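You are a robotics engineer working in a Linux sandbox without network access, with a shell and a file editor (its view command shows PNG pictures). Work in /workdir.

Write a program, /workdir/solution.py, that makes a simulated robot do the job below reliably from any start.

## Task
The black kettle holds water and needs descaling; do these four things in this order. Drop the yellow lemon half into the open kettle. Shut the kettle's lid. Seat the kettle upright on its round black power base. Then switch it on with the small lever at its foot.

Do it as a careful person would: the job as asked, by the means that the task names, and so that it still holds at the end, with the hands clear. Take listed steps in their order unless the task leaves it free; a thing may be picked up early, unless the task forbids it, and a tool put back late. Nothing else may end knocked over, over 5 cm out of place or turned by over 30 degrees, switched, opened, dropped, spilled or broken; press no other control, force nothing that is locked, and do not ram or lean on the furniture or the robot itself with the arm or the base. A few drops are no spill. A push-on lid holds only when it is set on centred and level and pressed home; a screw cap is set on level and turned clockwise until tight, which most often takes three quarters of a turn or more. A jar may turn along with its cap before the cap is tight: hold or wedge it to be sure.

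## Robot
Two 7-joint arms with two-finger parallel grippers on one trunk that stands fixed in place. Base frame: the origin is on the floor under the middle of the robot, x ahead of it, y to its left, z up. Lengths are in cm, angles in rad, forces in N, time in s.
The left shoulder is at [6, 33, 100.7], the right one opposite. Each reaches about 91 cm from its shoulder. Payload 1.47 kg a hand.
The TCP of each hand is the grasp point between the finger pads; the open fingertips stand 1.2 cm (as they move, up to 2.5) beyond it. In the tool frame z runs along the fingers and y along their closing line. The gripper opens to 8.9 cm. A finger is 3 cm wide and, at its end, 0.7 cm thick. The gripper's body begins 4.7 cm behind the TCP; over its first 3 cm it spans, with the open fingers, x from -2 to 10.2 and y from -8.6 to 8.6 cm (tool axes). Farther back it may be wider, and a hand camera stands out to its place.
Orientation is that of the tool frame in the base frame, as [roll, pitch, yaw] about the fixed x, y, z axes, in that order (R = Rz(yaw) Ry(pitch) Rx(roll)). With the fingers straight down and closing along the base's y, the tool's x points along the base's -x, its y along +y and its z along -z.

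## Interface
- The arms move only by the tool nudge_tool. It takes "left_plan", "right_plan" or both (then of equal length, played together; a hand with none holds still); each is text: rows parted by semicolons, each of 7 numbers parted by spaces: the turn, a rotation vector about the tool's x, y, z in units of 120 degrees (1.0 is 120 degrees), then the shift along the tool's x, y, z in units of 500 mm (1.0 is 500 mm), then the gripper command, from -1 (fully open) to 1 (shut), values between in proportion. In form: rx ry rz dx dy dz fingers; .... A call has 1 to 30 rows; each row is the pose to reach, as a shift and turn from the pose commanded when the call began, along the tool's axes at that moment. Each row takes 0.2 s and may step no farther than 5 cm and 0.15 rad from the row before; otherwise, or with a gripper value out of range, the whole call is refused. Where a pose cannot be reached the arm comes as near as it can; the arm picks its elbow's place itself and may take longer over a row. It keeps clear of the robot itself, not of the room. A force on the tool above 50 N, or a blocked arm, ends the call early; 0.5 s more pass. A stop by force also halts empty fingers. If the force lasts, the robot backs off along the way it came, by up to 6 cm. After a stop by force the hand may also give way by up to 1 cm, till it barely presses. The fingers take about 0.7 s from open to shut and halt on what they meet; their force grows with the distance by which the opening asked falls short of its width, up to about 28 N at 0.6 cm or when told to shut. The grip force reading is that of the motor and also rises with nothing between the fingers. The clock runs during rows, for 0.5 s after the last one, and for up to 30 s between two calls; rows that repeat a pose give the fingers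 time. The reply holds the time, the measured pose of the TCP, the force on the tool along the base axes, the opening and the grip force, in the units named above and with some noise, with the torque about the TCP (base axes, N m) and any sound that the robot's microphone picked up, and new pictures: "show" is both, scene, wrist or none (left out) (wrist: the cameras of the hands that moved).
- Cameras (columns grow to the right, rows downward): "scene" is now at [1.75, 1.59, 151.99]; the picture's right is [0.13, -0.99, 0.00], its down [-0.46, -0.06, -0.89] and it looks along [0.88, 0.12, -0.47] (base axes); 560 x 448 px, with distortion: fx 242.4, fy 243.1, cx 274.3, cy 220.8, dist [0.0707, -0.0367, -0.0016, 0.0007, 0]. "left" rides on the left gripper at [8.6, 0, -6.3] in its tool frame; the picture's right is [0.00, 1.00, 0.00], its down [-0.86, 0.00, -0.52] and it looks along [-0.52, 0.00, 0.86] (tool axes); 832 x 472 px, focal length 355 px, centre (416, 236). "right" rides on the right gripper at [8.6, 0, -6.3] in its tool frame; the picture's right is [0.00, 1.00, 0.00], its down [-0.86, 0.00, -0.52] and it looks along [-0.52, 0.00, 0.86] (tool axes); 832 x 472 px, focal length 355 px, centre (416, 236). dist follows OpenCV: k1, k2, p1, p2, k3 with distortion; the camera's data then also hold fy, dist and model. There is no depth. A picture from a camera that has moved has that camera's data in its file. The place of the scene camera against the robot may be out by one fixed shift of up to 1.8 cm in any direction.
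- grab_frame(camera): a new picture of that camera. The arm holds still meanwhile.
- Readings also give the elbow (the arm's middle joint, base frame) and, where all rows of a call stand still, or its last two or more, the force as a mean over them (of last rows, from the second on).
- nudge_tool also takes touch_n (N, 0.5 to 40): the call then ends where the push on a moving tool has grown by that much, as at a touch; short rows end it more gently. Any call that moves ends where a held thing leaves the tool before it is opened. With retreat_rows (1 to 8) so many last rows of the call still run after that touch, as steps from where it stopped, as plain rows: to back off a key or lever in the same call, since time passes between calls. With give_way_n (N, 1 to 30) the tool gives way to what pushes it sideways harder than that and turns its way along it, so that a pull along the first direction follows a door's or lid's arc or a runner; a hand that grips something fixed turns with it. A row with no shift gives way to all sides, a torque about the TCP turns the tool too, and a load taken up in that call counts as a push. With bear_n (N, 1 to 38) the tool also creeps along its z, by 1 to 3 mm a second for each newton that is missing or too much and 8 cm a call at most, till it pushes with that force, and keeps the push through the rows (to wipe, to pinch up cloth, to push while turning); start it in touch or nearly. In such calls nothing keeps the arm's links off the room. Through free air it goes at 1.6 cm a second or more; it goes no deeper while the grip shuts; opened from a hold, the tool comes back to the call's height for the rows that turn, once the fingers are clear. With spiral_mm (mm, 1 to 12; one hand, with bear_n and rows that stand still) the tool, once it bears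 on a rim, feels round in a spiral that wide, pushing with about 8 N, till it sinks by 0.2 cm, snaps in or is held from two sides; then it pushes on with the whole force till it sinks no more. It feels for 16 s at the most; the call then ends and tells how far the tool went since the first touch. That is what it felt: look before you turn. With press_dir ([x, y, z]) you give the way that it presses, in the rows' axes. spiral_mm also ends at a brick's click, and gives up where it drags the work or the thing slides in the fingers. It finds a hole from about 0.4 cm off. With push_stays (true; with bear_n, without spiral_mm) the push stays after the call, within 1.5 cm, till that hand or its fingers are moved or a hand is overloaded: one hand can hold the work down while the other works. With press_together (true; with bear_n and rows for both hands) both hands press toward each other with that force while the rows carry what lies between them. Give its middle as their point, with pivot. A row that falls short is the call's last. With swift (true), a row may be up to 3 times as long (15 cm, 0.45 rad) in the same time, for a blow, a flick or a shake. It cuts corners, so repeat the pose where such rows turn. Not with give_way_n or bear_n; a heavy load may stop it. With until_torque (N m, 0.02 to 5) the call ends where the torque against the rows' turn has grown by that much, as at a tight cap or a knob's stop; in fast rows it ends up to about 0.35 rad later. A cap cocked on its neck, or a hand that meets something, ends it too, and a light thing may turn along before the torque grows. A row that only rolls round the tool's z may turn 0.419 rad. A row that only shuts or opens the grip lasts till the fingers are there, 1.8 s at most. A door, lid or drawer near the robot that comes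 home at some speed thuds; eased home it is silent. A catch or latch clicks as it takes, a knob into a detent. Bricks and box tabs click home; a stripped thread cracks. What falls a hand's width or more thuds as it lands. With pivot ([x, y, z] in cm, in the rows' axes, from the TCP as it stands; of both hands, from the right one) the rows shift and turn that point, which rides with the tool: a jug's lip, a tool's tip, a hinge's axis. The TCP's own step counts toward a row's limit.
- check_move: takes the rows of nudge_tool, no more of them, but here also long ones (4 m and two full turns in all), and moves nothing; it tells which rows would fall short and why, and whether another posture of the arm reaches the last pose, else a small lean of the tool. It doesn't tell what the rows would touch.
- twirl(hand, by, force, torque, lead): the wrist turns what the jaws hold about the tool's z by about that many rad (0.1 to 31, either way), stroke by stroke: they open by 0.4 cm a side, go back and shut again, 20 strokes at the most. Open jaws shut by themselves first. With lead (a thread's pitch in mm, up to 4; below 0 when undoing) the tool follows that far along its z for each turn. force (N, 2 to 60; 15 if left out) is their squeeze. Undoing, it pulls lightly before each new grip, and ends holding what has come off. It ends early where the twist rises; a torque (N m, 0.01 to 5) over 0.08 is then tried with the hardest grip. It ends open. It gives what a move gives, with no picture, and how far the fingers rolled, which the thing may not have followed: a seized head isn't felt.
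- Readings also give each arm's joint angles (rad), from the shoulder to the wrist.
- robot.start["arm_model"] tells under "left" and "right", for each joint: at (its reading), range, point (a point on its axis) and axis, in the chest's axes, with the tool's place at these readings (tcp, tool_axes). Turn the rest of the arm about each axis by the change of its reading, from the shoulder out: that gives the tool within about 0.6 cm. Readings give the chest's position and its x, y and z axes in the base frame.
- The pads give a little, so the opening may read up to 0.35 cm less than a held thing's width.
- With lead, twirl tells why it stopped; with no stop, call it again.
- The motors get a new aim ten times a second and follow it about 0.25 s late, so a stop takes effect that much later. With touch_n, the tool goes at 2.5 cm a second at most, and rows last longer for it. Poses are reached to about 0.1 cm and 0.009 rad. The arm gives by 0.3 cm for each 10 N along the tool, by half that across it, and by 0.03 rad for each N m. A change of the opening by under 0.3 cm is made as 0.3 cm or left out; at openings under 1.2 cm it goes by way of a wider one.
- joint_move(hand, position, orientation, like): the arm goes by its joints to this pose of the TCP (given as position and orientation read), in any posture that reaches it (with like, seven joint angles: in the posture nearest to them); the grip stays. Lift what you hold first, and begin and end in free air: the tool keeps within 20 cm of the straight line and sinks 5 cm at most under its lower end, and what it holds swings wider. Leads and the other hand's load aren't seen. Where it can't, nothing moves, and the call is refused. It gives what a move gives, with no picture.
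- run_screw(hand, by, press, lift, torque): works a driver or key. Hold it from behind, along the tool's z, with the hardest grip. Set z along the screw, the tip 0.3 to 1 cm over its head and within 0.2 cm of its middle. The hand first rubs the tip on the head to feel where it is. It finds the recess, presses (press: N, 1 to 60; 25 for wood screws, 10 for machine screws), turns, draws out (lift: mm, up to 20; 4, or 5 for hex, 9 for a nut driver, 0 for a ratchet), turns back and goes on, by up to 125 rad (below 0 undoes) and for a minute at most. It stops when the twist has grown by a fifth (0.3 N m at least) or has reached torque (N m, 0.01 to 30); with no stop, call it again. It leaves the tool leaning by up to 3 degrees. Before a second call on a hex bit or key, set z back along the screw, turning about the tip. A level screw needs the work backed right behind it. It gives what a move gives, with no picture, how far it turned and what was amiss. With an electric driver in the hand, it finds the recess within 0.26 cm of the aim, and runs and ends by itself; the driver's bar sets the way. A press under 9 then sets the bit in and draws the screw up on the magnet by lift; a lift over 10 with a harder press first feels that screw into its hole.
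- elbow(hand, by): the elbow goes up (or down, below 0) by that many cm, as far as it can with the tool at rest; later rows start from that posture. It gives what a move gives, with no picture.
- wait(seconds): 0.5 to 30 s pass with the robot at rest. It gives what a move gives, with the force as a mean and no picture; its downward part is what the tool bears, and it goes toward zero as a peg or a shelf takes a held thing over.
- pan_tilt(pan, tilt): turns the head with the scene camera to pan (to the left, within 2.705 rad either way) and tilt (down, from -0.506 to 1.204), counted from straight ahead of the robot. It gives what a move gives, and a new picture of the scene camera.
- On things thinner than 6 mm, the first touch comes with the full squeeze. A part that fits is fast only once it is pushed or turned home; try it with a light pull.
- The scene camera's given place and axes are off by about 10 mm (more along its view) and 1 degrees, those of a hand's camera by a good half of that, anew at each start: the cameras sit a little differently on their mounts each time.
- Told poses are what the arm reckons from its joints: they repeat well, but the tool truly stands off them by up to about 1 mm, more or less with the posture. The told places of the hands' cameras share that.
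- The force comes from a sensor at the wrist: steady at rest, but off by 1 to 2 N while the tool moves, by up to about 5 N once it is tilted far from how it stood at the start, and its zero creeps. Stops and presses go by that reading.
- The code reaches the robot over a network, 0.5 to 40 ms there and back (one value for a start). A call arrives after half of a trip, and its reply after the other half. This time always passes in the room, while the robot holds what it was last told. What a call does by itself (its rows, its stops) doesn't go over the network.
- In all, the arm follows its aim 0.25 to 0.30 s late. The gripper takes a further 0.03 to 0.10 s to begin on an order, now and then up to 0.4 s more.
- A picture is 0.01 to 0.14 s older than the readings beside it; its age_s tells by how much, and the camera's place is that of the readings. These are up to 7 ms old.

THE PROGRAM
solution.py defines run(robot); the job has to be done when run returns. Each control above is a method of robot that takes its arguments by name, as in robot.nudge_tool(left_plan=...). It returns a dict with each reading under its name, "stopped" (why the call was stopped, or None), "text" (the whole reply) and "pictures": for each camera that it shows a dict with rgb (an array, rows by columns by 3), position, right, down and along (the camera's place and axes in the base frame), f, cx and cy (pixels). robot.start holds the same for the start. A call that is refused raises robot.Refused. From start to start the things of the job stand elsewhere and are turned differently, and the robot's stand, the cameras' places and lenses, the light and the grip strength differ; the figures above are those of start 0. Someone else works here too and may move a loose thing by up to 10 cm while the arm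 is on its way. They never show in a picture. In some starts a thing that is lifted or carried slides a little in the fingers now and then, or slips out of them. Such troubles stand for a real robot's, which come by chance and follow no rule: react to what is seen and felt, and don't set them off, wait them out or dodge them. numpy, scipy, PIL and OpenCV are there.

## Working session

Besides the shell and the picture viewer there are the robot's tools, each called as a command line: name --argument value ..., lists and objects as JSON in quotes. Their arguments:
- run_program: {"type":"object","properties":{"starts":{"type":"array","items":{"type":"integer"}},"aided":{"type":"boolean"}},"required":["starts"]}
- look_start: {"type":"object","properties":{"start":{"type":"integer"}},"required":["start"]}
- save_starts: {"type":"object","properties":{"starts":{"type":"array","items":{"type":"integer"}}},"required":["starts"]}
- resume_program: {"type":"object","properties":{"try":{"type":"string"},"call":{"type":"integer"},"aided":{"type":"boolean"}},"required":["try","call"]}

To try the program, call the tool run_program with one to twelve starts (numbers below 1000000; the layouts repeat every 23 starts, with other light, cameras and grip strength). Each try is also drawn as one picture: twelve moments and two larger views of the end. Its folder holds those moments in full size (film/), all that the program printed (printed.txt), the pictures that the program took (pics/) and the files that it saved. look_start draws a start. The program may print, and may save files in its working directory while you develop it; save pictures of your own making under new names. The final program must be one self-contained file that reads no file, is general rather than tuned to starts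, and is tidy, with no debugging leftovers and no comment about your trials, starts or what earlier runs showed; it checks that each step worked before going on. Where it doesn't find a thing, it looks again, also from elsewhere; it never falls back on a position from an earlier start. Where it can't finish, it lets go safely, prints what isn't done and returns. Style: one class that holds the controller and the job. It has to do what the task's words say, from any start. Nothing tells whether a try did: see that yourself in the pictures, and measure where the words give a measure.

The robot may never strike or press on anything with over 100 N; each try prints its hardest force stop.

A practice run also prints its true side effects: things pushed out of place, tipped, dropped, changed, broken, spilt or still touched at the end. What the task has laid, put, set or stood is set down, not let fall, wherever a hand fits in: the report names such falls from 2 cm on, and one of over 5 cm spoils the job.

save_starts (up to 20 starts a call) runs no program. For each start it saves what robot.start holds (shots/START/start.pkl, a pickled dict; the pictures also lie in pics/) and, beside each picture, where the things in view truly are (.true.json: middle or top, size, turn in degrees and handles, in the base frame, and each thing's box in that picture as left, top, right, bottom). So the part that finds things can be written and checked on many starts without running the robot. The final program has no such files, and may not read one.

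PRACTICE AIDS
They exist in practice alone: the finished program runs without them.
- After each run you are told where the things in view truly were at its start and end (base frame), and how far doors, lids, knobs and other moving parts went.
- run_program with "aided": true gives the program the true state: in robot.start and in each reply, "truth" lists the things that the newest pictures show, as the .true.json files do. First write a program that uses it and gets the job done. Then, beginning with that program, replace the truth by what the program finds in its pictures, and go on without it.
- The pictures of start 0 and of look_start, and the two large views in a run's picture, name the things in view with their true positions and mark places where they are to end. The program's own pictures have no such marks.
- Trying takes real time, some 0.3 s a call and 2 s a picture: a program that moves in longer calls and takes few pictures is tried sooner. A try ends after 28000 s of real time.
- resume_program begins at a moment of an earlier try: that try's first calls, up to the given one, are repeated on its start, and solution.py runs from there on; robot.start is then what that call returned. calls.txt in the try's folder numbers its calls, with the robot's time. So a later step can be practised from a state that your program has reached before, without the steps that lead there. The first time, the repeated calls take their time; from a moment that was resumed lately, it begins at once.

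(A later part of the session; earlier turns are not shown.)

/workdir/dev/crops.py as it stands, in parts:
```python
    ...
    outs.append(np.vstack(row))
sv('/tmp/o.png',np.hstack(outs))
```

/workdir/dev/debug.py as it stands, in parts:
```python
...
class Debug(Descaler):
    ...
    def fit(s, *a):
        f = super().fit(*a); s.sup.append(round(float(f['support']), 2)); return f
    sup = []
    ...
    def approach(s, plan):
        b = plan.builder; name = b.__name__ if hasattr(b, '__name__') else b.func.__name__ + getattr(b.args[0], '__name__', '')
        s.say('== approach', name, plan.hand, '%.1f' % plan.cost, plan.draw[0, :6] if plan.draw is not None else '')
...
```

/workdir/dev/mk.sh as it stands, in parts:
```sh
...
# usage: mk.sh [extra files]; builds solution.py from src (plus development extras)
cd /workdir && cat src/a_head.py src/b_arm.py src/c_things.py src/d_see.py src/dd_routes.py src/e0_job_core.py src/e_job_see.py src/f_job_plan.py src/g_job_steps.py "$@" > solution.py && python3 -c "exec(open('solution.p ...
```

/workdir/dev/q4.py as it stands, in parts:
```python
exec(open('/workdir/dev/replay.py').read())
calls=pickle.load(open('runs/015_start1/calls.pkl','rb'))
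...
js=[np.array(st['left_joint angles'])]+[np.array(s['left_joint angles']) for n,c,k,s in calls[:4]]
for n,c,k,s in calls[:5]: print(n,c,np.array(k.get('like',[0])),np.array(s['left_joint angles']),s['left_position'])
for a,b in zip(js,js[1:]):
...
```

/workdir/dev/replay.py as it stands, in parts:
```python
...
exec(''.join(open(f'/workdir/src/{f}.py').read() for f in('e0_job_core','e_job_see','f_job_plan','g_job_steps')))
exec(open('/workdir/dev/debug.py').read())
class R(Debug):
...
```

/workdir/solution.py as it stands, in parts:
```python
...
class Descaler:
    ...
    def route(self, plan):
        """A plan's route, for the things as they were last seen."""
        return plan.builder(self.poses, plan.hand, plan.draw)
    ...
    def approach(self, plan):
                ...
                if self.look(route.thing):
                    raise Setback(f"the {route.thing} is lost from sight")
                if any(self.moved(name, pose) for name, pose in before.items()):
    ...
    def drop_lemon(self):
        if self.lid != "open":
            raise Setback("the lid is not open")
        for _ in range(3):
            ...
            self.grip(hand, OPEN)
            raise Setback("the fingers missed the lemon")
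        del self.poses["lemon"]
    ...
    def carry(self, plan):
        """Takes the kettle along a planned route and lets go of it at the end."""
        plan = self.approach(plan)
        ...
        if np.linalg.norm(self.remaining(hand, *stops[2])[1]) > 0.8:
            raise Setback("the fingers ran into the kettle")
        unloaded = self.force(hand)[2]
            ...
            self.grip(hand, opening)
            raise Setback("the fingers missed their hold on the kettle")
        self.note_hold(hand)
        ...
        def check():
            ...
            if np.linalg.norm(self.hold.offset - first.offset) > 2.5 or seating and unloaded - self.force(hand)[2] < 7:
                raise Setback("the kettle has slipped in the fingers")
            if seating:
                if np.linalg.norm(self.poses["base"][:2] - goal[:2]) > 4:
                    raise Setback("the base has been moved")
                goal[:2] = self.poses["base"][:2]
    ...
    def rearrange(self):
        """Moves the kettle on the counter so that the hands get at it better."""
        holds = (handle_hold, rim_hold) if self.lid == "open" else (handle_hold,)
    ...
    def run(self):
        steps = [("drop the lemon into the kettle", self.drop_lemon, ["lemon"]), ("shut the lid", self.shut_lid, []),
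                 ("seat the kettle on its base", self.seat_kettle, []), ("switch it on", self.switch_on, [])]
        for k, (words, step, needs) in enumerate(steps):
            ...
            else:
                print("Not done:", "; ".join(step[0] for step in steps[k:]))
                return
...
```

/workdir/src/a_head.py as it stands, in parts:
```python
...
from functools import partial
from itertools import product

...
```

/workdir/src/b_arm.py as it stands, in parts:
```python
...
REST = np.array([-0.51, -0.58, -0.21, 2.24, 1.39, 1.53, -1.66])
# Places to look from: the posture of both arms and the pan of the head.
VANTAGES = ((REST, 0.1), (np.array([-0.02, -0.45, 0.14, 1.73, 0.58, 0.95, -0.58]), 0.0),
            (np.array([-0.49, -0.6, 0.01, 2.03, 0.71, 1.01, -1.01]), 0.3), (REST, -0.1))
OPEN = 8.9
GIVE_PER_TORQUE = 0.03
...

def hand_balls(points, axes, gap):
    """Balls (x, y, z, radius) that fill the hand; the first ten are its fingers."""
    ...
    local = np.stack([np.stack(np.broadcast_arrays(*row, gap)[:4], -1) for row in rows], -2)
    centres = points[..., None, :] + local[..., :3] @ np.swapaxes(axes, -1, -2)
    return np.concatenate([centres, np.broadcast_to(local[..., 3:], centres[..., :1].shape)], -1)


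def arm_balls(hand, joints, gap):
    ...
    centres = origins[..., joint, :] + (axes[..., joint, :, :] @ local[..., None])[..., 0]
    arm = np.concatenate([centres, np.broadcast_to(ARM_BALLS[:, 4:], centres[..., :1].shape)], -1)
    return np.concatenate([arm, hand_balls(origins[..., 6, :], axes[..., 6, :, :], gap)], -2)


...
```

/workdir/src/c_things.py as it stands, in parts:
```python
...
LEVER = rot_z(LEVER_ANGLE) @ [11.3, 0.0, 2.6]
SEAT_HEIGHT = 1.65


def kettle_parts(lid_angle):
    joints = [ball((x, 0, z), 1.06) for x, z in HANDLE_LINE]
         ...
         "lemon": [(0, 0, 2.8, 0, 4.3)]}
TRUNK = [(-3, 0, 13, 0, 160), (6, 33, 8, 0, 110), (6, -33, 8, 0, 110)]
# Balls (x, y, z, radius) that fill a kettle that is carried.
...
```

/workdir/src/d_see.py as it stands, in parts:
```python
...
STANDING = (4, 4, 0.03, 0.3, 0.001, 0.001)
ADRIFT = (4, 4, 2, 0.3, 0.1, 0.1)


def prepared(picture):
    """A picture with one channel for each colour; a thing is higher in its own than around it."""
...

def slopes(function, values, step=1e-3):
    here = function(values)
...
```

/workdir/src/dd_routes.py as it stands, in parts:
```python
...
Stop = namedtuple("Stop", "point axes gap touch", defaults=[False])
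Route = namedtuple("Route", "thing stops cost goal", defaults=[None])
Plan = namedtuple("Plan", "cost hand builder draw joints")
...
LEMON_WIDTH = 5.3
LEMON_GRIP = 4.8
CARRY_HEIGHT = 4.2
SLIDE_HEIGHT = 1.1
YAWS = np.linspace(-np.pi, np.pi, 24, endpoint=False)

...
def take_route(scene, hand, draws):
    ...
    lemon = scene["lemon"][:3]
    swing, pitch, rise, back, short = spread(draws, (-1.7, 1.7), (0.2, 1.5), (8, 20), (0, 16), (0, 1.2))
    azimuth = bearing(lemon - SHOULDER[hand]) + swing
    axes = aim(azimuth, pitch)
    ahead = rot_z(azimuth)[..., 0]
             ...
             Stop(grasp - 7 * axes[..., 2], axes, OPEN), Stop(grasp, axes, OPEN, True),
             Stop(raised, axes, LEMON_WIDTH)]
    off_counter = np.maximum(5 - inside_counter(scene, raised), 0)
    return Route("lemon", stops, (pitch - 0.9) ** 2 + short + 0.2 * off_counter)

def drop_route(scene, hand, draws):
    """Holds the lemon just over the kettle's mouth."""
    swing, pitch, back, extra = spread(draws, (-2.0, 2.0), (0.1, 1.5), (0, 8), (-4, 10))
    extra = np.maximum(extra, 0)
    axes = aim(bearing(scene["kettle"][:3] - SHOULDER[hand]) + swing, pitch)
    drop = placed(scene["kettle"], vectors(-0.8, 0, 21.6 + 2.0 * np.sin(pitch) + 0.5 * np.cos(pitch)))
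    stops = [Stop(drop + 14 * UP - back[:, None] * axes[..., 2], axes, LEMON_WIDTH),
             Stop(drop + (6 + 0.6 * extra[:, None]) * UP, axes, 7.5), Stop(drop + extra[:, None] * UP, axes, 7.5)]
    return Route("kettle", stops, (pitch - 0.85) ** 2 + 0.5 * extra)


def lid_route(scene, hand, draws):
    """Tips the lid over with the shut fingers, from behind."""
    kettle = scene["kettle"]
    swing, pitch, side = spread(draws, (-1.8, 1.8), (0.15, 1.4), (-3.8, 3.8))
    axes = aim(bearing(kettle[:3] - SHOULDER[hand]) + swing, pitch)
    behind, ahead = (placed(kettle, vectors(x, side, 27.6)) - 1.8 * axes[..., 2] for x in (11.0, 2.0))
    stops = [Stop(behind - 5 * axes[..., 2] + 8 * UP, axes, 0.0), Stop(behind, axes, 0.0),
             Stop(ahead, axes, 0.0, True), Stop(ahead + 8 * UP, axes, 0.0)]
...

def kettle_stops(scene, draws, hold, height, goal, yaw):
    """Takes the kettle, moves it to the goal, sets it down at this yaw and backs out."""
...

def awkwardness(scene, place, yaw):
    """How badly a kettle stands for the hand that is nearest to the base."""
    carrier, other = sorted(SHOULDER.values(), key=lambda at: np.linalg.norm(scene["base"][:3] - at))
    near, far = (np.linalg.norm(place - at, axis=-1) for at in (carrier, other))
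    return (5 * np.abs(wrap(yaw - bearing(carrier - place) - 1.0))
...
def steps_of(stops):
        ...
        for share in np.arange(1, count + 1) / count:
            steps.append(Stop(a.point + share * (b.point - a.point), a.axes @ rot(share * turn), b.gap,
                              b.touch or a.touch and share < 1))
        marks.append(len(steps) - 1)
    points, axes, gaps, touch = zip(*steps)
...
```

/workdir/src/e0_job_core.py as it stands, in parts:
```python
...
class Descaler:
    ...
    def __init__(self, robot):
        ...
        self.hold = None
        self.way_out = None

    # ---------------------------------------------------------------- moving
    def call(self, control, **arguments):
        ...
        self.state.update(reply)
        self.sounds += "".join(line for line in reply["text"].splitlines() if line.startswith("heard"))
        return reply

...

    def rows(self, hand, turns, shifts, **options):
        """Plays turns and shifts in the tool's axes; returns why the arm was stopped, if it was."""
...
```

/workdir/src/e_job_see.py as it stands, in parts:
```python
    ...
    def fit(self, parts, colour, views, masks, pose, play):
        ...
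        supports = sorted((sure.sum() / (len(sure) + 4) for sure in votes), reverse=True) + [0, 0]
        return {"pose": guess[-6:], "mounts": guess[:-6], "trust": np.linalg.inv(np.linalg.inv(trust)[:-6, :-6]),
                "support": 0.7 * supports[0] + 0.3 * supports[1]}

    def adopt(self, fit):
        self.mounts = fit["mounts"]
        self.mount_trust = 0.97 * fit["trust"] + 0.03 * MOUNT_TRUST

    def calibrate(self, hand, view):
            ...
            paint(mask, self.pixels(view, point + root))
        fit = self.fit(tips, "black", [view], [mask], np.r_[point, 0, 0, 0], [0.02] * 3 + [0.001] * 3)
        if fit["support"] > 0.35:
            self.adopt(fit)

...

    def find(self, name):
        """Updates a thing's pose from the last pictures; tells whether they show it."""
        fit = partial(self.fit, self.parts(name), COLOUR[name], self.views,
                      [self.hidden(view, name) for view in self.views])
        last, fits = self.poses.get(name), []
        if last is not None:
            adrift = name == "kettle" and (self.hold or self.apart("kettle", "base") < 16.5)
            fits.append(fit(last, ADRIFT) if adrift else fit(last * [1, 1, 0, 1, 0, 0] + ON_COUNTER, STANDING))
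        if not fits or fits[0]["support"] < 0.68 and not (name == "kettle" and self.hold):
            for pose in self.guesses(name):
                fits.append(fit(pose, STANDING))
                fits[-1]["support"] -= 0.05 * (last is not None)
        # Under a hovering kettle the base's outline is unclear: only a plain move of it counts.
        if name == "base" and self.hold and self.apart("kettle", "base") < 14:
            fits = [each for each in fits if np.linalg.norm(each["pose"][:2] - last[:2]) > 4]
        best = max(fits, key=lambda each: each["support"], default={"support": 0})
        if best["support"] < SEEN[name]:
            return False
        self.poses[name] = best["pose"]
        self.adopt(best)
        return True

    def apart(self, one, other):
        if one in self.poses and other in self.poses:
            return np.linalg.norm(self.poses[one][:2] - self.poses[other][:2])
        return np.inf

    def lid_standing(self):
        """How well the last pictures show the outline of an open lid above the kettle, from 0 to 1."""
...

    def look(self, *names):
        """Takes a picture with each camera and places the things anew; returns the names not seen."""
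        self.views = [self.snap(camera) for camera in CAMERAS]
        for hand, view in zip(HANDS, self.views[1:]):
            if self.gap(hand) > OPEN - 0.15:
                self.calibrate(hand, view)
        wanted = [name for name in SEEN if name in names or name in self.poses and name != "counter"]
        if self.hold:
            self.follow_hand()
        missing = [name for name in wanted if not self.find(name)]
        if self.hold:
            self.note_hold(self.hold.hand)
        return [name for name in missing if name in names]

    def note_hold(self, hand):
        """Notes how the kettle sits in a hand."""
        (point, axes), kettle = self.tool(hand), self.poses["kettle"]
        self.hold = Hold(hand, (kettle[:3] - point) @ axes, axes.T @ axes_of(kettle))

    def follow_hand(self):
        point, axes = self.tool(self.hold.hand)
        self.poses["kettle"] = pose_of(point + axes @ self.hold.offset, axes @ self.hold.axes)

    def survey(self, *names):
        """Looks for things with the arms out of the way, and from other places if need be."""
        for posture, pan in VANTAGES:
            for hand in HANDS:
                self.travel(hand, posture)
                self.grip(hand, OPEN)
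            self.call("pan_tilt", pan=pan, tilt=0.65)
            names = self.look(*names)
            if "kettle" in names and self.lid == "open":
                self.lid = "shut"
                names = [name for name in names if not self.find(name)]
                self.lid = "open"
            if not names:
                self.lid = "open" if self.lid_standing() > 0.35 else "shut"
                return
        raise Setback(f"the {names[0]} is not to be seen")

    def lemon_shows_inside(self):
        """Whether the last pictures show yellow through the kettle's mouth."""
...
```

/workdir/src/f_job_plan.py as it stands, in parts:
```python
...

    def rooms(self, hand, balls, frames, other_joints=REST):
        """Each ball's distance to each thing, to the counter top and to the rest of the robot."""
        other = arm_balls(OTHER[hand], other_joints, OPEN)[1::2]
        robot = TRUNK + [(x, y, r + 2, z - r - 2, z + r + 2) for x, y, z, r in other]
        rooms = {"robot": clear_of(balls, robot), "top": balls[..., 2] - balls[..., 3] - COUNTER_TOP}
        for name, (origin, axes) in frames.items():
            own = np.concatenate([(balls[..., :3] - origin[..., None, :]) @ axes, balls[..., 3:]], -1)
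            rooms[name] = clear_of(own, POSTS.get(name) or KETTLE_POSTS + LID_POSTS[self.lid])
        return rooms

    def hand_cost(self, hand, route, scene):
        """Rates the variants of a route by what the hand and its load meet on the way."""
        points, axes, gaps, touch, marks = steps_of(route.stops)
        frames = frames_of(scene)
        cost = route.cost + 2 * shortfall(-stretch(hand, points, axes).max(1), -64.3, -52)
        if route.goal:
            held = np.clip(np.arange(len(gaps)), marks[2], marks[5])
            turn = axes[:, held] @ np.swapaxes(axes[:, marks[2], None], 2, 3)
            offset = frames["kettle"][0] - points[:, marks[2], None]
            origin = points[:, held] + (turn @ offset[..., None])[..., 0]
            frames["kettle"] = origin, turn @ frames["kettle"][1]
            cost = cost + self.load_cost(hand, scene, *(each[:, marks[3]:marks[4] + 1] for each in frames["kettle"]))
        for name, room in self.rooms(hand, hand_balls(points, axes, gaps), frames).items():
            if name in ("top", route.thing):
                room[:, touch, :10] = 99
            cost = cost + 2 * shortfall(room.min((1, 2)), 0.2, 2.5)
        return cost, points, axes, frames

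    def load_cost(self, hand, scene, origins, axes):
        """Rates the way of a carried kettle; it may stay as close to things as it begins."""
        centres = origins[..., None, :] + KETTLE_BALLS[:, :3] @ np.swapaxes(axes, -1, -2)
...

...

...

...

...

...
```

```bash
cd /workdir && grep -h "inside\|lamp" runs/01[35]_*/trace.txt | awk '{print $3,$4}' | sort | uniq -c; cp -r src src_v1
python3 - <<'E'
import re
def sub(f,a,b):
    s=open(f).read(); assert s.count(a)==1,(f,a,s.count(a)); open(f,'w').write(s.replace(a,b))
def cut(f,a,b,new):
    s=open(f).read(); i=s.index(a); j=s.index(b,i); open(f,'w').write(s[:i]+new+s[j:])
f='src/dd_routes.py'
sub(f,'"thing stops cost goal"','"thing stops cost path"')
sub(f,'SLIDE_HEIGHT = 1.1\n','PLOUGH_HEIGHT = 2.55\nSLIDE_HEIGHT = 1.1\n')
sub(f,'''    swing, pitch, rise, back, short = spread(draws, (-1.7, 1.7), (0.2, 1.5), (8, 20), (0, 16), (0, 1.2))
''','''    swing, pitch, rise, back, short = spread(
        draws, (-1.7, 1.7), (0.2, 1.5), (8, 20), (0, 16), (0, 1.2))
''')
sub(f,'''             Stop(raised, axes, LEMON_WIDTH)]
''','''             Stop(grasp + 2 * UP, axes, LEMON_WIDTH, True), Stop(raised, axes, LEMON_WIDTH)]
''')
cut(f,'def drop_route','def lid_route','''def drop_route(scene, hand, draws):
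    """Holds the lemon over the kettle's mouth, as low as the open lid lets it."""
    kettle = scene["kettle"]
    swing, pitch, back, extra = spread(draws, (-2.0, 2.0), (0.1, 1.5), (0, 8), (-4, 10))
    extra = np.maximum(extra, 0)
    axes = aim(bearing(kettle[:3] - SHOULDER[hand]) + swing, pitch)
    lowest = placed(kettle, vectors(-0.8, 0, 21.6 + 2.0 * np.sin(pitch) + 0.5 * np.cos(pitch)))
    stops = [Stop(lowest + 14 * UP - back[:, None] * axes[..., 2], axes, LEMON_WIDTH),
             Stop(lowest + (6 + 0.6 * extra[:, None]) * UP, axes, LEMON_FREE),
             Stop(lowest + extra[:, None] * UP, axes, LEMON_FREE)]
    return Route("kettle", stops, (pitch - 0.85) ** 2 + 0.5 * extra)


''')
sub(f,'LEMON_GRIP = 4.8\n','LEMON_GRIP = 4.8\nLEMON_FREE = 7.5\n')
sub(f,'''    behind, ahead = (placed(kettle, vectors(x, side, 27.6)) - 1.8 * axes[..., 2] for x in (11.0, 2.0))
''','''    behind, ahead = (placed(kettle, vectors(x, side, 27.6)) - 1.8 * axes[..., 2] for x in (11, 2))
''')
cut(f,'def kettle_stops','def awkwardness','''def kettle_route(scene, draws, hold, waypoints, cost):
    """Lifts the kettle, takes it through waypoints (place, height, turn), lets go and backs out."""
    kettle = scene["kettle"]
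    side, share, place = spread(draws, (-1, 1), (0, 1), (-1, 1))
    point, axes, gap = hold(np.where(side < 0, -1, 1), share, place)

    def stop(origin, frame, back=0):
        held, tool = origin + (frame @ point[..., None])[..., 0], frame @ axes
        return Stop(held - back * tool[..., 2], tool, gap, not back)

    each = np.zeros(len(draws))
    path = [(vectors(at[..., 0], at[..., 1], COUNTER_TOP + height + each), kettle[3] + turn + each)
            for at, height, turn in [(kettle, waypoints[0][1], 0), *waypoints]]
    goal, now, then = path[-1][0], axes_of(kettle), rot_z(path[-1][1])
    stops = [stop(kettle[:3] + 7 * UP, now, 12), stop(kettle[:3], now, 7), stop(kettle[:3], now),
             *(stop(origin, rot_z(yaw)) for origin, yaw in path),
             stop(goal, then, 7), stop(goal + 7 * UP, then, 12)]
    return Route("kettle", stops, cost, path)


def seat_route(lever_costs, heading, scene, hand, draws):
    """Carries the kettle onto its base, turned so that the lever can be reached.

    Given a heading, it comes in that way just over the rim, to plough the cord out of the dish.
    """
    kettle, base = scene["kettle"], scene["base"]
    turn, swing = spread(draws[:, 3:], (-2.6, 2.6), (-0.6, 0.6))
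    cost = np.interp(kettle[3] + turn, YAWS, lever_costs, period=2 * np.pi) + 0.2 * np.abs(turn)
    if heading is None:
        share = max(1 - 18 / np.linalg.norm(base[:2] - kettle[:2]), 0)
        waypoints = [(kettle + share * (base - kettle), CARRY_HEIGHT, share * turn),
                     (base, CARRY_HEIGHT, turn)]
    else:
        entry = base[:3] - 13 * rot_z(heading + swing)[..., 0]
        waypoints = [(entry, CARRY_HEIGHT, turn), (entry, PLOUGH_HEIGHT, turn),
                     ((entry + base[:3]) / 2, PLOUGH_HEIGHT, turn), (base, PLOUGH_HEIGHT, turn)]
        cost = cost + 3 * swing ** 2
    return kettle_route(scene, draws, handle_hold, waypoints + [(base, SEAT_HEIGHT, turn)], cost)


def shift_route(hold, scene, hand, draws):
    """Moves the kettle on the counter to where both hands reach it and its handle is handy."""
    kettle = scene["kettle"]
    turn, x, y = spread(draws[:, 3:], (-2.6, 2.6), (-22, 10), (-20, 20))
    goal = vectors(kettle[0] + x, kettle[1] + y, COUNTER_TOP)
    cost = (awkwardness(scene, goal, kettle[3] + turn) + 0.04 * np.hypot(x, y)
            + 3 * (hold is rim_hold) + 2 * shortfall(inside_counter(scene, goal), 7.5, 10)
            + 2 * shortfall(np.linalg.norm(goal - scene["base"][:3], axis=1), 19, 23))
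    height = kettle[2] - COUNTER_TOP + SLIDE_HEIGHT
    return kettle_route(scene, draws, hold, [(goal, height, turn), (goal, 0.0, turn)], cost)


''')
sub(f,'''    carrier, other = sorted(SHOULDER.values(), key=lambda at: np.linalg.norm(scene["base"][:3] - at))
''','''    base = scene["base"][:3]
    carrier, other = sorted(SHOULDER.values(), key=lambda at: np.linalg.norm(base - at))
''')
sub(f,'''            steps.append(Stop(a.point + share * (b.point - a.point), a.axes @ rot(share * turn), b.gap,
                              b.touch or a.touch and share < 1))
''','''            steps.append(Stop(a.point + share * (b.point - a.point), a.axes @ rot(share * turn),
                              b.gap, b.touch or a.touch and share < 1))
''')
f='src/c_things.py'
sub(f,'TRUNK = [','UNSEEN = (1032, 0, 1000, 0, COUNTER_TOP + 30)\nTRUNK = [')
f='src/f_job_plan.py'
cut(f,'    def rooms','    def arm_cost','''    def rooms(self, hand, balls, frames, other_joints=REST):
        """Each ball's distance to each thing, to the counter top and to the rest of the robot."""
        other = arm_balls(OTHER[hand], other_joints, OPEN)[1::2]
        robot = TRUNK + [(x, y, r + 2, z - r - 2, z + r + 2) for x, y, z, r in other]
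        rooms = {"robot": clear_of(balls, robot),
                 "top": balls[..., 2] - balls[..., 3] - COUNTER_TOP}
        if not {"kettle", "counter"} <= set(self.poses):
            rooms["unseen"] = clear_of(balls, [UNSEEN])
        for name, (origin, axes) in frames.items():
            own = sized((balls[..., :3] - origin[..., None, :]) @ axes, balls[..., 3:])
            rooms[name] = clear_of(own, POSTS.get(name) or KETTLE_POSTS + LID_POSTS[self.lid])
        return rooms

    def hand_cost(self, hand, route, scene):
        """Rates the variants of a route by what the hand and its load meet on the way."""
        points, axes, gaps, touch, marks = steps_of(route.stops)
        frames = frames_of(scene)
        cost = route.cost + 2 * shortfall(-stretch(hand, points, axes).max(1), -64.3, -52)
        if route.path:
            held = np.clip(np.arange(len(gaps)), marks[2], marks[-3])
            turn = axes[:, held] @ np.swapaxes(axes[:, marks[2], None], 2, 3)
            offset = frames["kettle"][0] - points[:, marks[2], None]
            origin = points[:, held] + (turn @ offset[..., None])[..., 0]
            frames["kettle"] = origin, turn @ frames["kettle"][1]
            lifted = (each[:, marks[3]:marks[-4] + 1] for each in frames["kettle"])
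            cost = cost + self.load_cost(hand, scene, *lifted)
        for name, room in self.rooms(hand, hand_balls(points, axes, gaps), frames).items():
            if name in ("top", route.thing):
                room[:, touch, :10] = 99
            cost = cost + 2 * shortfall(room.min((1, 2)), 0.2, 2.5)
        return cost, points, axes, frames

    def load_cost(self, hand, scene, origins, axes):
        """Rates the way of a carried kettle; it may stay as close to things as it begins."""
        centres = origins[..., None, :] + KETTLE_BALLS[:, :3] @ np.swapaxes(axes, -1, -2)
        others = frames_of({name: pose for name, pose in scene.items() if name != "kettle"})
        rooms = self.rooms(hand, sized(centres, KETTLE_BALLS[:, 3:]), others)
        cost = 0.3 * np.maximum(6 - inside_counter(scene, origins).min(1), 0)
        for name in set(rooms) - {"top"}:
            room = rooms[name].min(2)
            cost = cost + 2 * shortfall(room.min(1) + np.maximum(0.8 - room[:, 0], 0), 0.2, 1.4)
        return cost

''')
cut(f,'        cost = (shortfall(np.minimum(path','        balls = arm_balls(hand, path','''        cost = (shortfall(np.minimum(path - LOWEST, HIGHEST - path).min((1, 2)), 0.12, 0.5)
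                + shortfall(path[..., 3].min(1), 0.6, 1.3)
                + shortfall(path[..., 1].min(1), -0.95, -0.6)
                + shortfall(-np.abs(np.diff(path, axis=1)).max((1, 2)), -0.55, -0.2)
                + shortfall(-miss, -0.2, -0.1) + 0.12 * np.linalg.norm(path[:, 0] - REST, axis=1))
''')
s=open(f).read(); i=s.index('    def plan(self'); open(f,'w').write(s[:i]+'''    def plan(self, builder, hand):
        """The best variant of a route for a hand; it cannot be done if its cost is FORBIDDEN."""
        best = Plan(np.inf, hand, builder, None, None)
        draws = self.random.random((500, CHOICES))
        for scatter in (0.15, 0.08, 0.04, 0.02, 0.0):
            route = builder(self.poses, hand, draws)
            cost, points, axes, frames = self.hand_cost(hand, route, self.poses)
            order = np.argsort(cost + 8 * scatter * self.random.random(len(cost)))[:20]
            starts = [(k, joints) for k in order if cost[k] < FORBIDDEN
                      for joints in self.openings(hand, points[k, 0], axes[k, 0])]
            if starts:
                own, joints = map(np.array, zip(*starts))
                if route.path:
                    frames["kettle"] = [each[own] for each in frames["kettle"]]
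                total = cost[own] + self.arm_cost(hand, joints, points[own], axes[own], frames)
                first = total.argmin()
                if total[first] < best.cost:
                    best = Plan(total[first], hand, builder, draws[own[first], None], joints[first])
                order = list(dict.fromkeys(own[np.argsort(total)]))
            parents = draws[self.random.choice(order[:6], 160)]
            draws = np.clip(parents + self.random.normal(0, scatter, parents.shape), 0, 1)
            if best.cost >= FORBIDDEN:
                draws = np.vstack([draws, self.random.random((300, CHOICES))])
        return best

    def openings(self, hand, point, axes):
        """A few postures that reach a gate with the elbow up and not leaning far back."""
        found = postures(hand, point, axes)
        found = found[(found[:, 1] > -0.8) & (found[:, 1] < 1.75) & (np.abs(found[:, 0]) < 2.2)]
        return self.random.permutation(found)[:16]

    def best_plan(self, *builders):
        return min((self.plan(builder, hand) for builder in builders for hand in HANDS),
                   key=lambda plan: plan.cost)

    def seating_plan(self, heading=None):
        """The best way to seat the kettle, with regard to the press on its lever that follows."""
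        costs, draws = [], self.random.random((80, CHOICES))
        seat = self.poses["base"][:3] + SEAT_HEIGHT * UP
        for yaw in YAWS:
            scene = dict(self.poses, kettle=np.r_[seat, yaw, 0, 0])
            costs.append(min(self.hand_cost(hand, lever_route(scene, hand, draws), scene)[0].min()
                             for hand in HANDS))
        costs = np.where(np.array(costs) < FORBIDDEN, costs, 10 * FORBIDDEN)
        return self.best_plan(partial(seat_route, costs, heading))

    def legs(self, hand, goal):
        """Postures a short leg apart on the clearest of many ways to a goal, each by one corner."""
        start, other = self.joints(hand), self.joints(OTHER[hand])
        middle = (start + goal) / 2
        reach, rise = self.random.random((2, 200, 1))
        detours = rise * (RAISED - middle) + self.random.normal(0, 0.4, (200, 7))
        corners = np.clip(middle + reach ** 2 * detours, LOWEST + 0.2, HIGHEST - 0.2)
        corners[:, [1, 3]] = np.maximum(corners[:, [1, 3]], [-0.7, 0.7])
        shares = np.linspace(0, 1, 13)[:, None]
        ways = np.concatenate([start + shares * (corners[:, None] - start),
                               corners[:, None] + shares[1:] * (goal - corners[:, None])], 1)
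        balls = arm_balls(hand, ways, self.gap(hand))
        rooms = self.rooms(hand, balls, frames_of(self.poses), other)
        room = np.min([each.min(2) for each in rooms.values()], 0)
        cost = (np.linalg.norm(np.diff(ways, axis=1), axis=2).sum(1)
                + 8 * (np.maximum(1 - room / 7, 0) ** 2).mean(1)
                + 20 * np.maximum(2 - room.min(1), 0))
        if hand == self.lemon_hand():
            inside = inside_counter(self.poses, balls[..., len(ARM_BALLS), :3])
            cost += 0.2 * np.maximum(3 - inside, 0).mean(1)
        best = cost.argmin()
        if room[best].min() < min(room[best, 0], 1.0) - 0.5:
            return []
        legs = []
        for a, b in ((start, corners[best]), (corners[best], goal)):
            count = math.ceil(np.abs(b - a).max() / 0.65 + 1e-6)
            legs += [a + (b - a) * k / count for k in range(1, count + 1)]
        return legs

''')
f='src/b_arm.py'
cut(f,'# Places to look from','OPEN = 8.9','''RAISED = np.array([-0.02, -0.45, 0.14, 1.73, 0.58, 0.95, -0.58])
WIDE = np.array([-0.49, -0.6, 0.01, 2.03, 0.71, 1.01, -1.01])
# Places to look from: the posture of both arms and the pan of the head.
VANTAGES = ((REST, 0.1), (RAISED, 0.0), (WIDE, 0.3), (REST, -0.1))
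''')
sub(f,'def hand_balls(','''def sized(centres, radii):
    return np.concatenate([centres, np.broadcast_to(radii, centres[..., :1].shape)], -1)


def hand_balls(''')
sub(f,'''    centres = points[..., None, :] + local[..., :3] @ np.swapaxes(axes, -1, -2)
    return np.concatenate([centres, np.broadcast_to(local[..., 3:], centres[..., :1].shape)], -1)
''','''    return sized(points[..., None, :] + local[..., :3] @ np.swapaxes(axes, -1, -2), local[..., 3:])
''')
sub(f,'''    arm = np.concatenate([centres, np.broadcast_to(ARM_BALLS[:, 4:], centres[..., :1].shape)], -1)
    return np.concatenate([arm, hand_balls(origins[..., 6, :], axes[..., 6, :, :], gap)], -2)
''','''    return np.concatenate([sized(centres, ARM_BALLS[:, 4:]),
                           hand_balls(origins[..., 6, :], axes[..., 6, :, :], gap)], -2)
''')
f='src/e0_job_core.py'
sub(f,'''        self.way_out = None
''','''        self.way_out = []
        self.lemon_way = None
        self.lemon_inside = False
        self.switched_on = False
        self.shifts = 0
        self.slants = cycle((0.0, 1.1, -1.1))
''')
sub(f,'''        self.sounds += "".join(line for line in reply["text"].splitlines() if line.startswith("heard"))
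''','''        lines = reply["text"].splitlines()
        self.sounds += "".join(line for line in lines if line.startswith("heard"))
''')
sub(f,'''    def rows(self''','''    def lemon_hand(self):
        """The hand that holds the lemon, if one does."""
        for hand in HANDS:
            if self.asked[hand] == LEMON_GRIP and self.gap(hand) > LEMON_GRIP + 0.15:
                return hand
        return None

    def rows(self''')
sub('src/a_head.py','import product','import cycle, product')
f='src/e_job_see.py'
cut(f,'    def find(self','    def apart','''    def find(self, name):
        """Updates a thing's pose from the last pictures; tells whether they show it."""
        fit = partial(self.fit, self.parts(name), COLOUR[name], self.views,
                      [self.hidden(view, name) for view in self.views])
        last, held, fits = self.poses.get(name), name == "kettle" and self.hold, []
        if last is not None:
            if held or name == "kettle" and self.apart("kettle", "base") < ON_BASE:
                fits.append(fit(last, ADRIFT))
            else:
                fits.append(fit(last * [1, 1, 0, 1, 0, 0] + ON_COUNTER, STANDING))
        if not fits or fits[0].support < 0.68 and not held:
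            fits += [fit(pose, STANDING) for pose in self.guesses(name)]
        # Under a hovering kettle the base's outline is unclear: only a plain move of it counts.
        hovering = name == "base" and self.hold and self.apart("kettle", "base") < 14

        def merit(each):
            if last is not None and not differ(name, each.pose, last):
                return 0 if hovering else each.support + 0.08
            return each.support

        best = max(fits, key=merit, default=None)
        if not best or merit(best) < SEEN[name]:
            return False
        self.poses[name] = best.pose
        self.adopt(best)
        return True

''')
sub(f,'''        return {"pose": guess[-6:], "mounts": guess[:-6], "trust": np.linalg.inv(np.linalg.inv(trust)[:-6, :-6]),
                "support": 0.7 * supports[0] + 0.3 * supports[1]}
''','''        return Fit(guess[-6:], guess[:-6], np.linalg.inv(np.linalg.inv(trust)[:-6, :-6]),
                   0.7 * supports[0] + 0.3 * supports[1])
''')
sub(f,'''        self.mounts = fit["mounts"]
        self.mount_trust = 0.97 * fit["trust"] + 0.03 * MOUNT_TRUST
''','''        self.mounts = fit.mounts
        self.mount_trust = 0.97 * fit.trust + 0.03 * MOUNT_TRUST
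''')
sub(f,'''        fit = self.fit(tips, "black", [view], [mask], np.r_[point, 0, 0, 0], [0.02] * 3 + [0.001] * 3)
        if fit["support"] > 0.35:
''','''        fit = self.fit(tips, "black", [view], [mask], np.r_[point, 0, 0, 0], FIXED)
        if fit.support > 0.35:
''')
cut(f,'    def look(self','    def note_hold','''    def look(self, *names):
        """Takes a picture with each camera and places the things anew; returns those not seen."""
        self.views = [self.snap(camera) for camera in CAMERAS]
        for hand, view in zip(HANDS, self.views[1:]):
            if self.gap(hand) > OPEN - 0.15:
                self.calibrate(hand, view)
        if self.hold:
            self.follow_hand()
        known, trust = set(self.poses), self.mount_trust
        wanted = [name for name in SEEN if name in names or name in known - {"counter"}]
        # A thing seen for the first time corrects the cameras' mounts, so all are fitted again.
        for _ in range(2):
            self.mount_trust = trust
            missing = [name for name in wanted if not self.find(name) and name in names]
            if set(self.poses) == known:
                break
        if self.hold:
            self.note_hold(self.hold.hand)
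        return missing

''')
cut(f,'    def survey(self','    def lemon_shows_inside','''    def survey(self, *names):
        """Looks with the arms out of the way, from several places if need be; tells what lacks."""
        for posture, pan in VANTAGES:
            for hand in HANDS:
                self.travel(hand, posture)
                if hand != self.lemon_hand():
                    self.grip(hand, OPEN)
            self.call("pan_tilt", pan=pan, tilt=0.65)
            missing = self.look(*names)
            if "kettle" in names and "kettle" not in missing:
                self.lid = "open" if self.lid_standing() > 0.35 else "shut"
            names = missing
            if not names:
                break
        return names

''')
f='src/d_see.py'
sub(f,'ADRIFT = (4, 4, 2, 0.3, 0.1, 0.1)\n','''ADRIFT = (4, 4, 2, 0.3, 0.1, 0.1)
FIXED = (0.02, 0.02, 0.02, 0.001, 0.001, 0.001)
Fit = namedtuple("Fit", "pose mounts trust support")
''')
sub(f,'def slopes(','''def differ(name, pose, other):
    """Whether two poses of a thing are farther apart than pictures err."""
    turned = name == "kettle" and abs(wrap(pose[3] - other[3])) > 0.15
    return turned or np.linalg.norm(pose[:2] - other[:2]) > 2.5


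def slopes(''')
sub('src/c_things.py','SEAT_HEIGHT = 1.65\n','SEAT_HEIGHT = 1.65\n# Nearer than this to the middle of its base, a kettle stands at least partly on it.\nON_BASE = 16.5\n')
sub('dev/debug.py',"f['support']","f.support")
sub('dev/debug.py',"getattr(b.args[0], '__name__', '')","getattr(b.args[0], '__name__', '') + str(b.args[1:])")
E
cat > src/g_job_steps.py <<'E'
    # ---------------------------------------------------------------- the job

    def route(self, plan):
        """A plan's route, for the things as they were last seen."""
        return plan.builder(self.poses, plan.hand, plan.draw)

    def stops(self, plan):
        return [(plan.hand, stop.point[0], stop.axes[0]) for stop in self.route(plan).stops]

    def approach(self, plan):
        """Brings the hand to a route's entry, watching the things; returns the route's stops."""
        if plan.cost >= FORBIDDEN:
            raise Setback("no hand finds a route")
        hand, route, before = plan.hand, self.route(plan), dict(self.poses)
        self.travel(OTHER[hand], REST)
        self.travel(hand, plan.joints)
        if hand != self.lemon_hand():
            self.grip(hand, route.stops[1].gap)
        for k in (0, 1):
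            self.way_out = self.stops(plan)[:k]
            self.move(*self.stops(plan)[k])
            if self.look(route.thing):
                raise Setback(f"the {route.thing} is lost from sight")
            for name, pose in before.items():
                if differ(name, self.poses[name], pose):
                    raise Setback(f"the {name} has been moved")
        stops = self.stops(plan)
        self.move(*stops[1])
        self.way_out = [stops[1], stops[0]]
        return stops

    def back_out(self):
        while self.way_out:
            self.move(*self.way_out.pop(0))

    def short_of(self, hand, point, axes):
        return np.linalg.norm(self.remaining(hand, point, axes)[1])

    def take_lemon(self):
        if not self.find("lemon") and self.survey("lemon"):
            self.poses.pop("lemon", None)
            self.feel(*self.approach(self.best_plan(drop_route))[2], force=5)
            self.look()
            self.lemon_inside = self.lemon_shows_inside()
            if not self.lemon_inside:
                raise Setback("the lemon is not to be seen")
            return
        plans = [(self.plan(take_route, hand), self.plan(drop_route, hand)) for hand in HANDS]
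        take, drop = min(plans, key=lambda pair: pair[0].cost + pair[1].cost)
        if max(take.cost, drop.cost) >= FORBIDDEN:
            self.rearrange()
            return
        stops = self.approach(take)
        self.feel(*stops[2], force=6)
        self.grip(take.hand, LEMON_GRIP)
        if not self.lemon_hand():
            self.grip(take.hand, OPEN)
            raise Setback("the fingers missed the lemon")
        del self.poses["lemon"]
        self.lemon_way, self.way_out = (take.joints, stops), stops[3:]
        self.back_out()

    def put_back_lemon(self):
        joints, stops = self.lemon_way
        self.travel(self.lemon_hand(), joints)
        self.way_out = [stops[1], stops[0]]
        self.move(*stops[1])
        self.feel(*stops[2], force=4)
        self.grip(stops[2][0], OPEN)

    def drop_lemon(self):
        if self.lid != "open":
            raise Setback("the lid is not open")
        if not self.lemon_hand():
            self.take_lemon()
        hand = self.lemon_hand()
        if not hand:
            return
        plan = self.plan(drop_route, hand)
        if plan.cost >= FORBIDDEN:
            self.put_back_lemon()
            raise Setback(f"the {hand} hand does not reach the kettle's mouth")
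        self.feel(*self.approach(plan)[2], force=5)
        if self.look("kettle") or self.short_of(*self.stops(plan)[2]) > 1.2:
            raise Setback("the lemon is not over the kettle's mouth")
        self.grip(hand, LEMON_FREE)
        self.call("wait", seconds=1.0)
        self.look()
        self.lemon_inside = self.lemon_shows_inside()

    def bring(self, origin, yaw, pace):
        """Moves the held kettle to a place, upright."""
        axes = rot_z(yaw) @ self.hold.axes.T
        self.move(self.hold.hand, origin - axes @ self.hold.offset, axes, pace, touch_n=16)
        self.follow_hand()

    def take_kettle(self, plan):
        """Shuts the fingers on the kettle; returns the force that the empty hand read."""
        hand, grasp = plan.hand, self.approach(plan)[2]
        opening = self.asked[hand]
        self.feel(*grasp, force=6)
        if self.short_of(*grasp) > 0.8:
            raise Setback("the fingers ran into the kettle")
        unloaded = self.force(hand)[2]
        self.grip(hand, 0.0)
        if not max(opening - 3.6, 0.2) < self.gap(hand) < opening - 1.5:
            self.grip(hand, opening)
            raise Setback("the fingers missed their hold on the kettle")
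        self.note_hold(hand)
        return unloaded

    def carry(self, plan):
        """Takes the kettle along a planned route and lets go of it at the end."""
        unloaded = self.take_kettle(plan)
        hand, first, before, route = plan.hand, self.hold, dict(self.poses), self.route(plan)
        path = [(origin[0], yaw[0]) for origin, yaw in route.path]
        lifted = path[0]

        def borne():
            return unloaded - self.force(hand)[2]

        try:
            for k in range(len(path) - 1):
                self.bring(*path[k], pace=1.5 if k else 0.8)
                self.look()
                dropped = path[k][0][2] > COUNTER_TOP + 3 and borne() < 7
                if dropped or np.linalg.norm(self.hold.offset - first.offset) > 3.5:
                    raise Setback("the kettle has slipped in the fingers")
                scene = dict(self.poses, kettle=before["kettle"])
                route = plan.builder(scene, hand, plan.draw)
                path = [(origin[0], yaw[0]) for origin, yaw in route.path]
                if (differ("base", scene["base"], before["base"])
                        and self.hand_cost(hand, route, scene)[0] >= FORBIDDEN):
                    raise Setback("the base has been moved")
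            (above, _), (goal, yaw) = path[-2:]
            self.bring(goal + min(above[2] - goal[2], 1.3) * UP, yaw, pace=0.8)
        except Setback:
            if borne() > 7:
                self.bring(*lifted, pace=1.5)
            raise
        finally:
            self.set_down(borne, route.stops[2].gap)

    def set_down(self, borne, opening):
        """Lowers the held kettle until the hand no longer bears it, and opens the fingers."""
        hand = self.hold.hand
        point, axes = self.tool(hand)
        if borne() > 6:
            self.feel(hand, point - 5 * UP, axes, force=borne() - 4, pace=0.15)
        for _ in range(5):
            if borne() > 2.5:
                self.rows(hand, np.zeros((2, 3)), np.tile(-0.2 * UP @ axes, (2, 1)))
        self.follow_hand()
        self.hold = None
        self.grip(hand, opening)
        point, axes = self.tool(hand)
        self.way_out = [(hand, point - 7 * axes[:, 2], axes),
                        (hand, point - 12 * axes[:, 2] + 7 * UP, axes)]

    def rearrange(self):
        """Moves the kettle on the counter so that the hands get at it better."""
        self.shifts += 1
        holds = (handle_hold, rim_hold) if self.lid == "open" else (handle_hold,)
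        self.carry(self.best_plan(*(partial(shift_route, hold) for hold in holds)))

    def shut_lid(self):
        # Only an open kettle can be taken by its rim, so it is put to rights first.
        plan = self.best_plan(lid_route)
        if max(plan.cost, self.seating_plan().cost) >= (7 if self.shifts < 3 else FORBIDDEN):
            self.rearrange()
            return
        stops = self.approach(plan)
        self.feel(*stops[2], force=8)
        self.way_out, self.lid = stops[3:], "shut"
        self.back_out()

    def seated(self):
        return self.apart("kettle", "base") < 1.1 and np.hypot(*self.poses["kettle"][4:]) < 0.04

    def seat_kettle(self):
        self.switched_on, heading = False, None
        if self.apart("kettle", "base") < ON_BASE:
            plug = placed(self.poses["counter"], FITTINGS["plug"][:2] + (0,))
            heading = bearing(plug - self.poses["base"][:3]) + next(self.slants)
        plan = self.seating_plan(heading)
        if plan.cost < FORBIDDEN:
            self.carry(plan)
        else:
            self.rearrange()

    def switch_on(self):
        plan = self.best_plan(lever_route)
        if plan.cost >= FORBIDDEN:
            self.seat_kettle()
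            return
        hand, point, axes = self.approach(plan)[2]
        self.sounds = ""
        self.feel(hand, point - 0.8 * UP, axes, force=5, pace=0.2)
        self.back_out()
        self.look()
        self.switched_on = self.lamp_glow() > 90 or "click" in self.sounds

    def undone(self):
        """The steps that are still to do, in their order, by what was last seen and heard."""
        steps = [("drop the lemon into the kettle", self.drop_lemon, self.lemon_inside),
                 ("shut the lid", self.shut_lid, self.lid == "shut"),
                 ("seat the kettle on its base", self.seat_kettle, self.seated()),
                 ("switch the kettle on", self.switch_on, self.switched_on)]
        return [(words, step) for words, step, done in steps if not done]

    def retire(self):
        """Lets go of what is still held and takes the arms away."""
        try:
            self.back_out()
            if self.lemon_hand():
                self.put_back_lemon()
                self.back_out()
            for hand in HANDS:
                self.travel(hand, REST)
        except Setback as setback:
            print(f"Setback: {setback}.")

    def run(self):
        """Takes stock and does the first step that is not done, until none is left."""
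        for _ in range(20):
            try:
                self.back_out()
                missing = self.survey("kettle", "base", *{"counter"} - set(self.poses))
                if missing:
                    raise Setback(f"the {missing[0]} is not to be seen")
                if not self.undone():
                    print("Done.")
                    return
                words, step = self.undone()[0]
                print(f"Next: {words}.")
                step()
            except Setback as setback:
                print(f"Setback: {setback}.")
        self.retire()
        print("Not done:", "; ".join(words for words, _ in self.undone()))


def run(robot):
    Descaler(robot).run()
E
dev/mk.sh dev/debug.py; cat dev/t_plan.py
```

```text
      3 inside False
      8 inside True
      1 lamp 122
      1 lamp 143
      1 lamp 146
      1 lamp 158
      1 lamp 162
      1 lamp 167
      1 lamp 172
      1 lamp 174
      1 lamp 180
      1 lamp 198
1430 solution.py
exec(open('/workdir/dev/lib.py').read())
exec('class Pl:\n'+open('/workdir/src/f_job_plan.py').read())
S=pickle.load(open('/workdir/dev/scenes.pkl','rb'))
def new(s):
    t=Pl();t.poses={k:v.copy() for k,v in S[s].items()};t.lid='open';t.random=np.random.default_rng(0);return t
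if __name__=='__main__':
  for s in map(int,sys.argv[1:]):
    t=new(s);t0=time.time();o=f'{s:2d} '
    for n,b in(('take',take_route),('drop',drop_route),('lid',lid_route)):
        o+=n+' '+' '.join('%5.1f'%t.plan(b,h).cost for h in HANDS)+' | '
    del t.poses['lemon']
    for it in range(4):
        t.lid='shut';p=t.seating_plan();t.lid='open';o+='seat %s %.1f '%(p.hand[0],p.cost)
        if p.cost<100:
            g=p.builder(t.poses,p.hand,p.draw).goal;o+='side %d yaw %.0f '%(p.draw[0,0]>.5,np.degrees(wrap(g[1][0])))
            t.poses['kettle']=np.r_[g[0][0],g[1][0],0,0];t.lid='shut';p=t.best_plan(lever_route);o+='lever %s %.1f'%(p.hand[0],p.cost);break
        ps=[t.best_plan(partial(shift_route,h)) for h in(handle_hold,rim_hold)];p=min(ps,key=lambda p:p.cost)
        o+='\n      shift (%.1f %.1f) now %.1f '%(ps[0].cost,ps[1].cost,awkwardness(t.poses,t.poses['kettle'][:3],t.poses['kettle'][3]))
        if p.cost>=100:break
        g=p.builder(t.poses,p.hand,p.draw).goal;t.poses['kettle']=np.r_[g[0][0],g[1][0],0,0];o+=p.hand[0]+' -> '+str(t.poses['kettle'][[0,1,3]]*[1,1,57.3])+' '
    print(o,'%.0fs'%(time.time()-t0),flush=True)
```

```bash
cd /workdir && grep  "inside False" runs/01[35]_*/trace.txt; cat > dev/q6.py <<'E'
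exec(open('/workdir/dev/replay.py').read())
import re,os
outs=[]
for f in sorted(glob.glob('/workdir/runs/015_*/trace.txt')):
    run=f.split('/')[-2]
    m=re.search(r'(\d+) +\d+ inside (\w+)',open(f).read())
    if not m: continue
    e=[x for x in logs(run) if x['n']==int(m[1])][0]
    r=R(); r.load(e); c3=placed(r.poses['kettle'],[0,0,19.3])
    v=min(e['pics'],key=lambda v:np.linalg.norm(v['position']-c3))
    c=r.pixels(v,c3); w=9*pixels_per_cm(v,c3); S=150
    M=np.array([[S/w,0,S-c[0]*S/w],[0,S/w,S-c[1]*S/w]])
    o=cv2.warpAffine((255*(v['rgb']/255.)**.6).astype('uint8'),M,(2*S,2*S)); cv2.putText(o,f'{run[4:]} {m[2]}',(5,20),0,.6,(255,255,0),1); outs.append(o)
    print(run,m[2],(v['position']-c3))
while len(outs)%4: outs.append(0*outs[0])
sv('/tmp/o.png',np.vstack([np.hstack(outs[i:i+4]) for i in range(0,len(outs),4)]))
E
python3 dev/q6.py
```

```text
runs/015_start4/trace.txt: 44    51 inside False
runs/015_start5/trace.txt: 47    48 inside False
runs/015_start9/trace.txt: 46    52 inside False
015_start0 True [-0.08 -0.02 22.1 ]
015_start10 True [-0.86  3.95 13.61]
015_start11 True [-0.57 -2.28 14.23]
015_start25 True [-0.18  1.75 14.36]
015_start26 True [-0.5  -1.43 14.39]
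015_start4 False [-0.58  5.44 12.57]
015_start5 False [-0.42  0.4  22.71]
015_start6 True [ 2.39 -1.34 14.33]
015_start7 True [-5.14  2.13 12.58]
015_start8 True [-0.53  2.22 14.24]
015_start9 False [-4.61  3.27 12.51]
```

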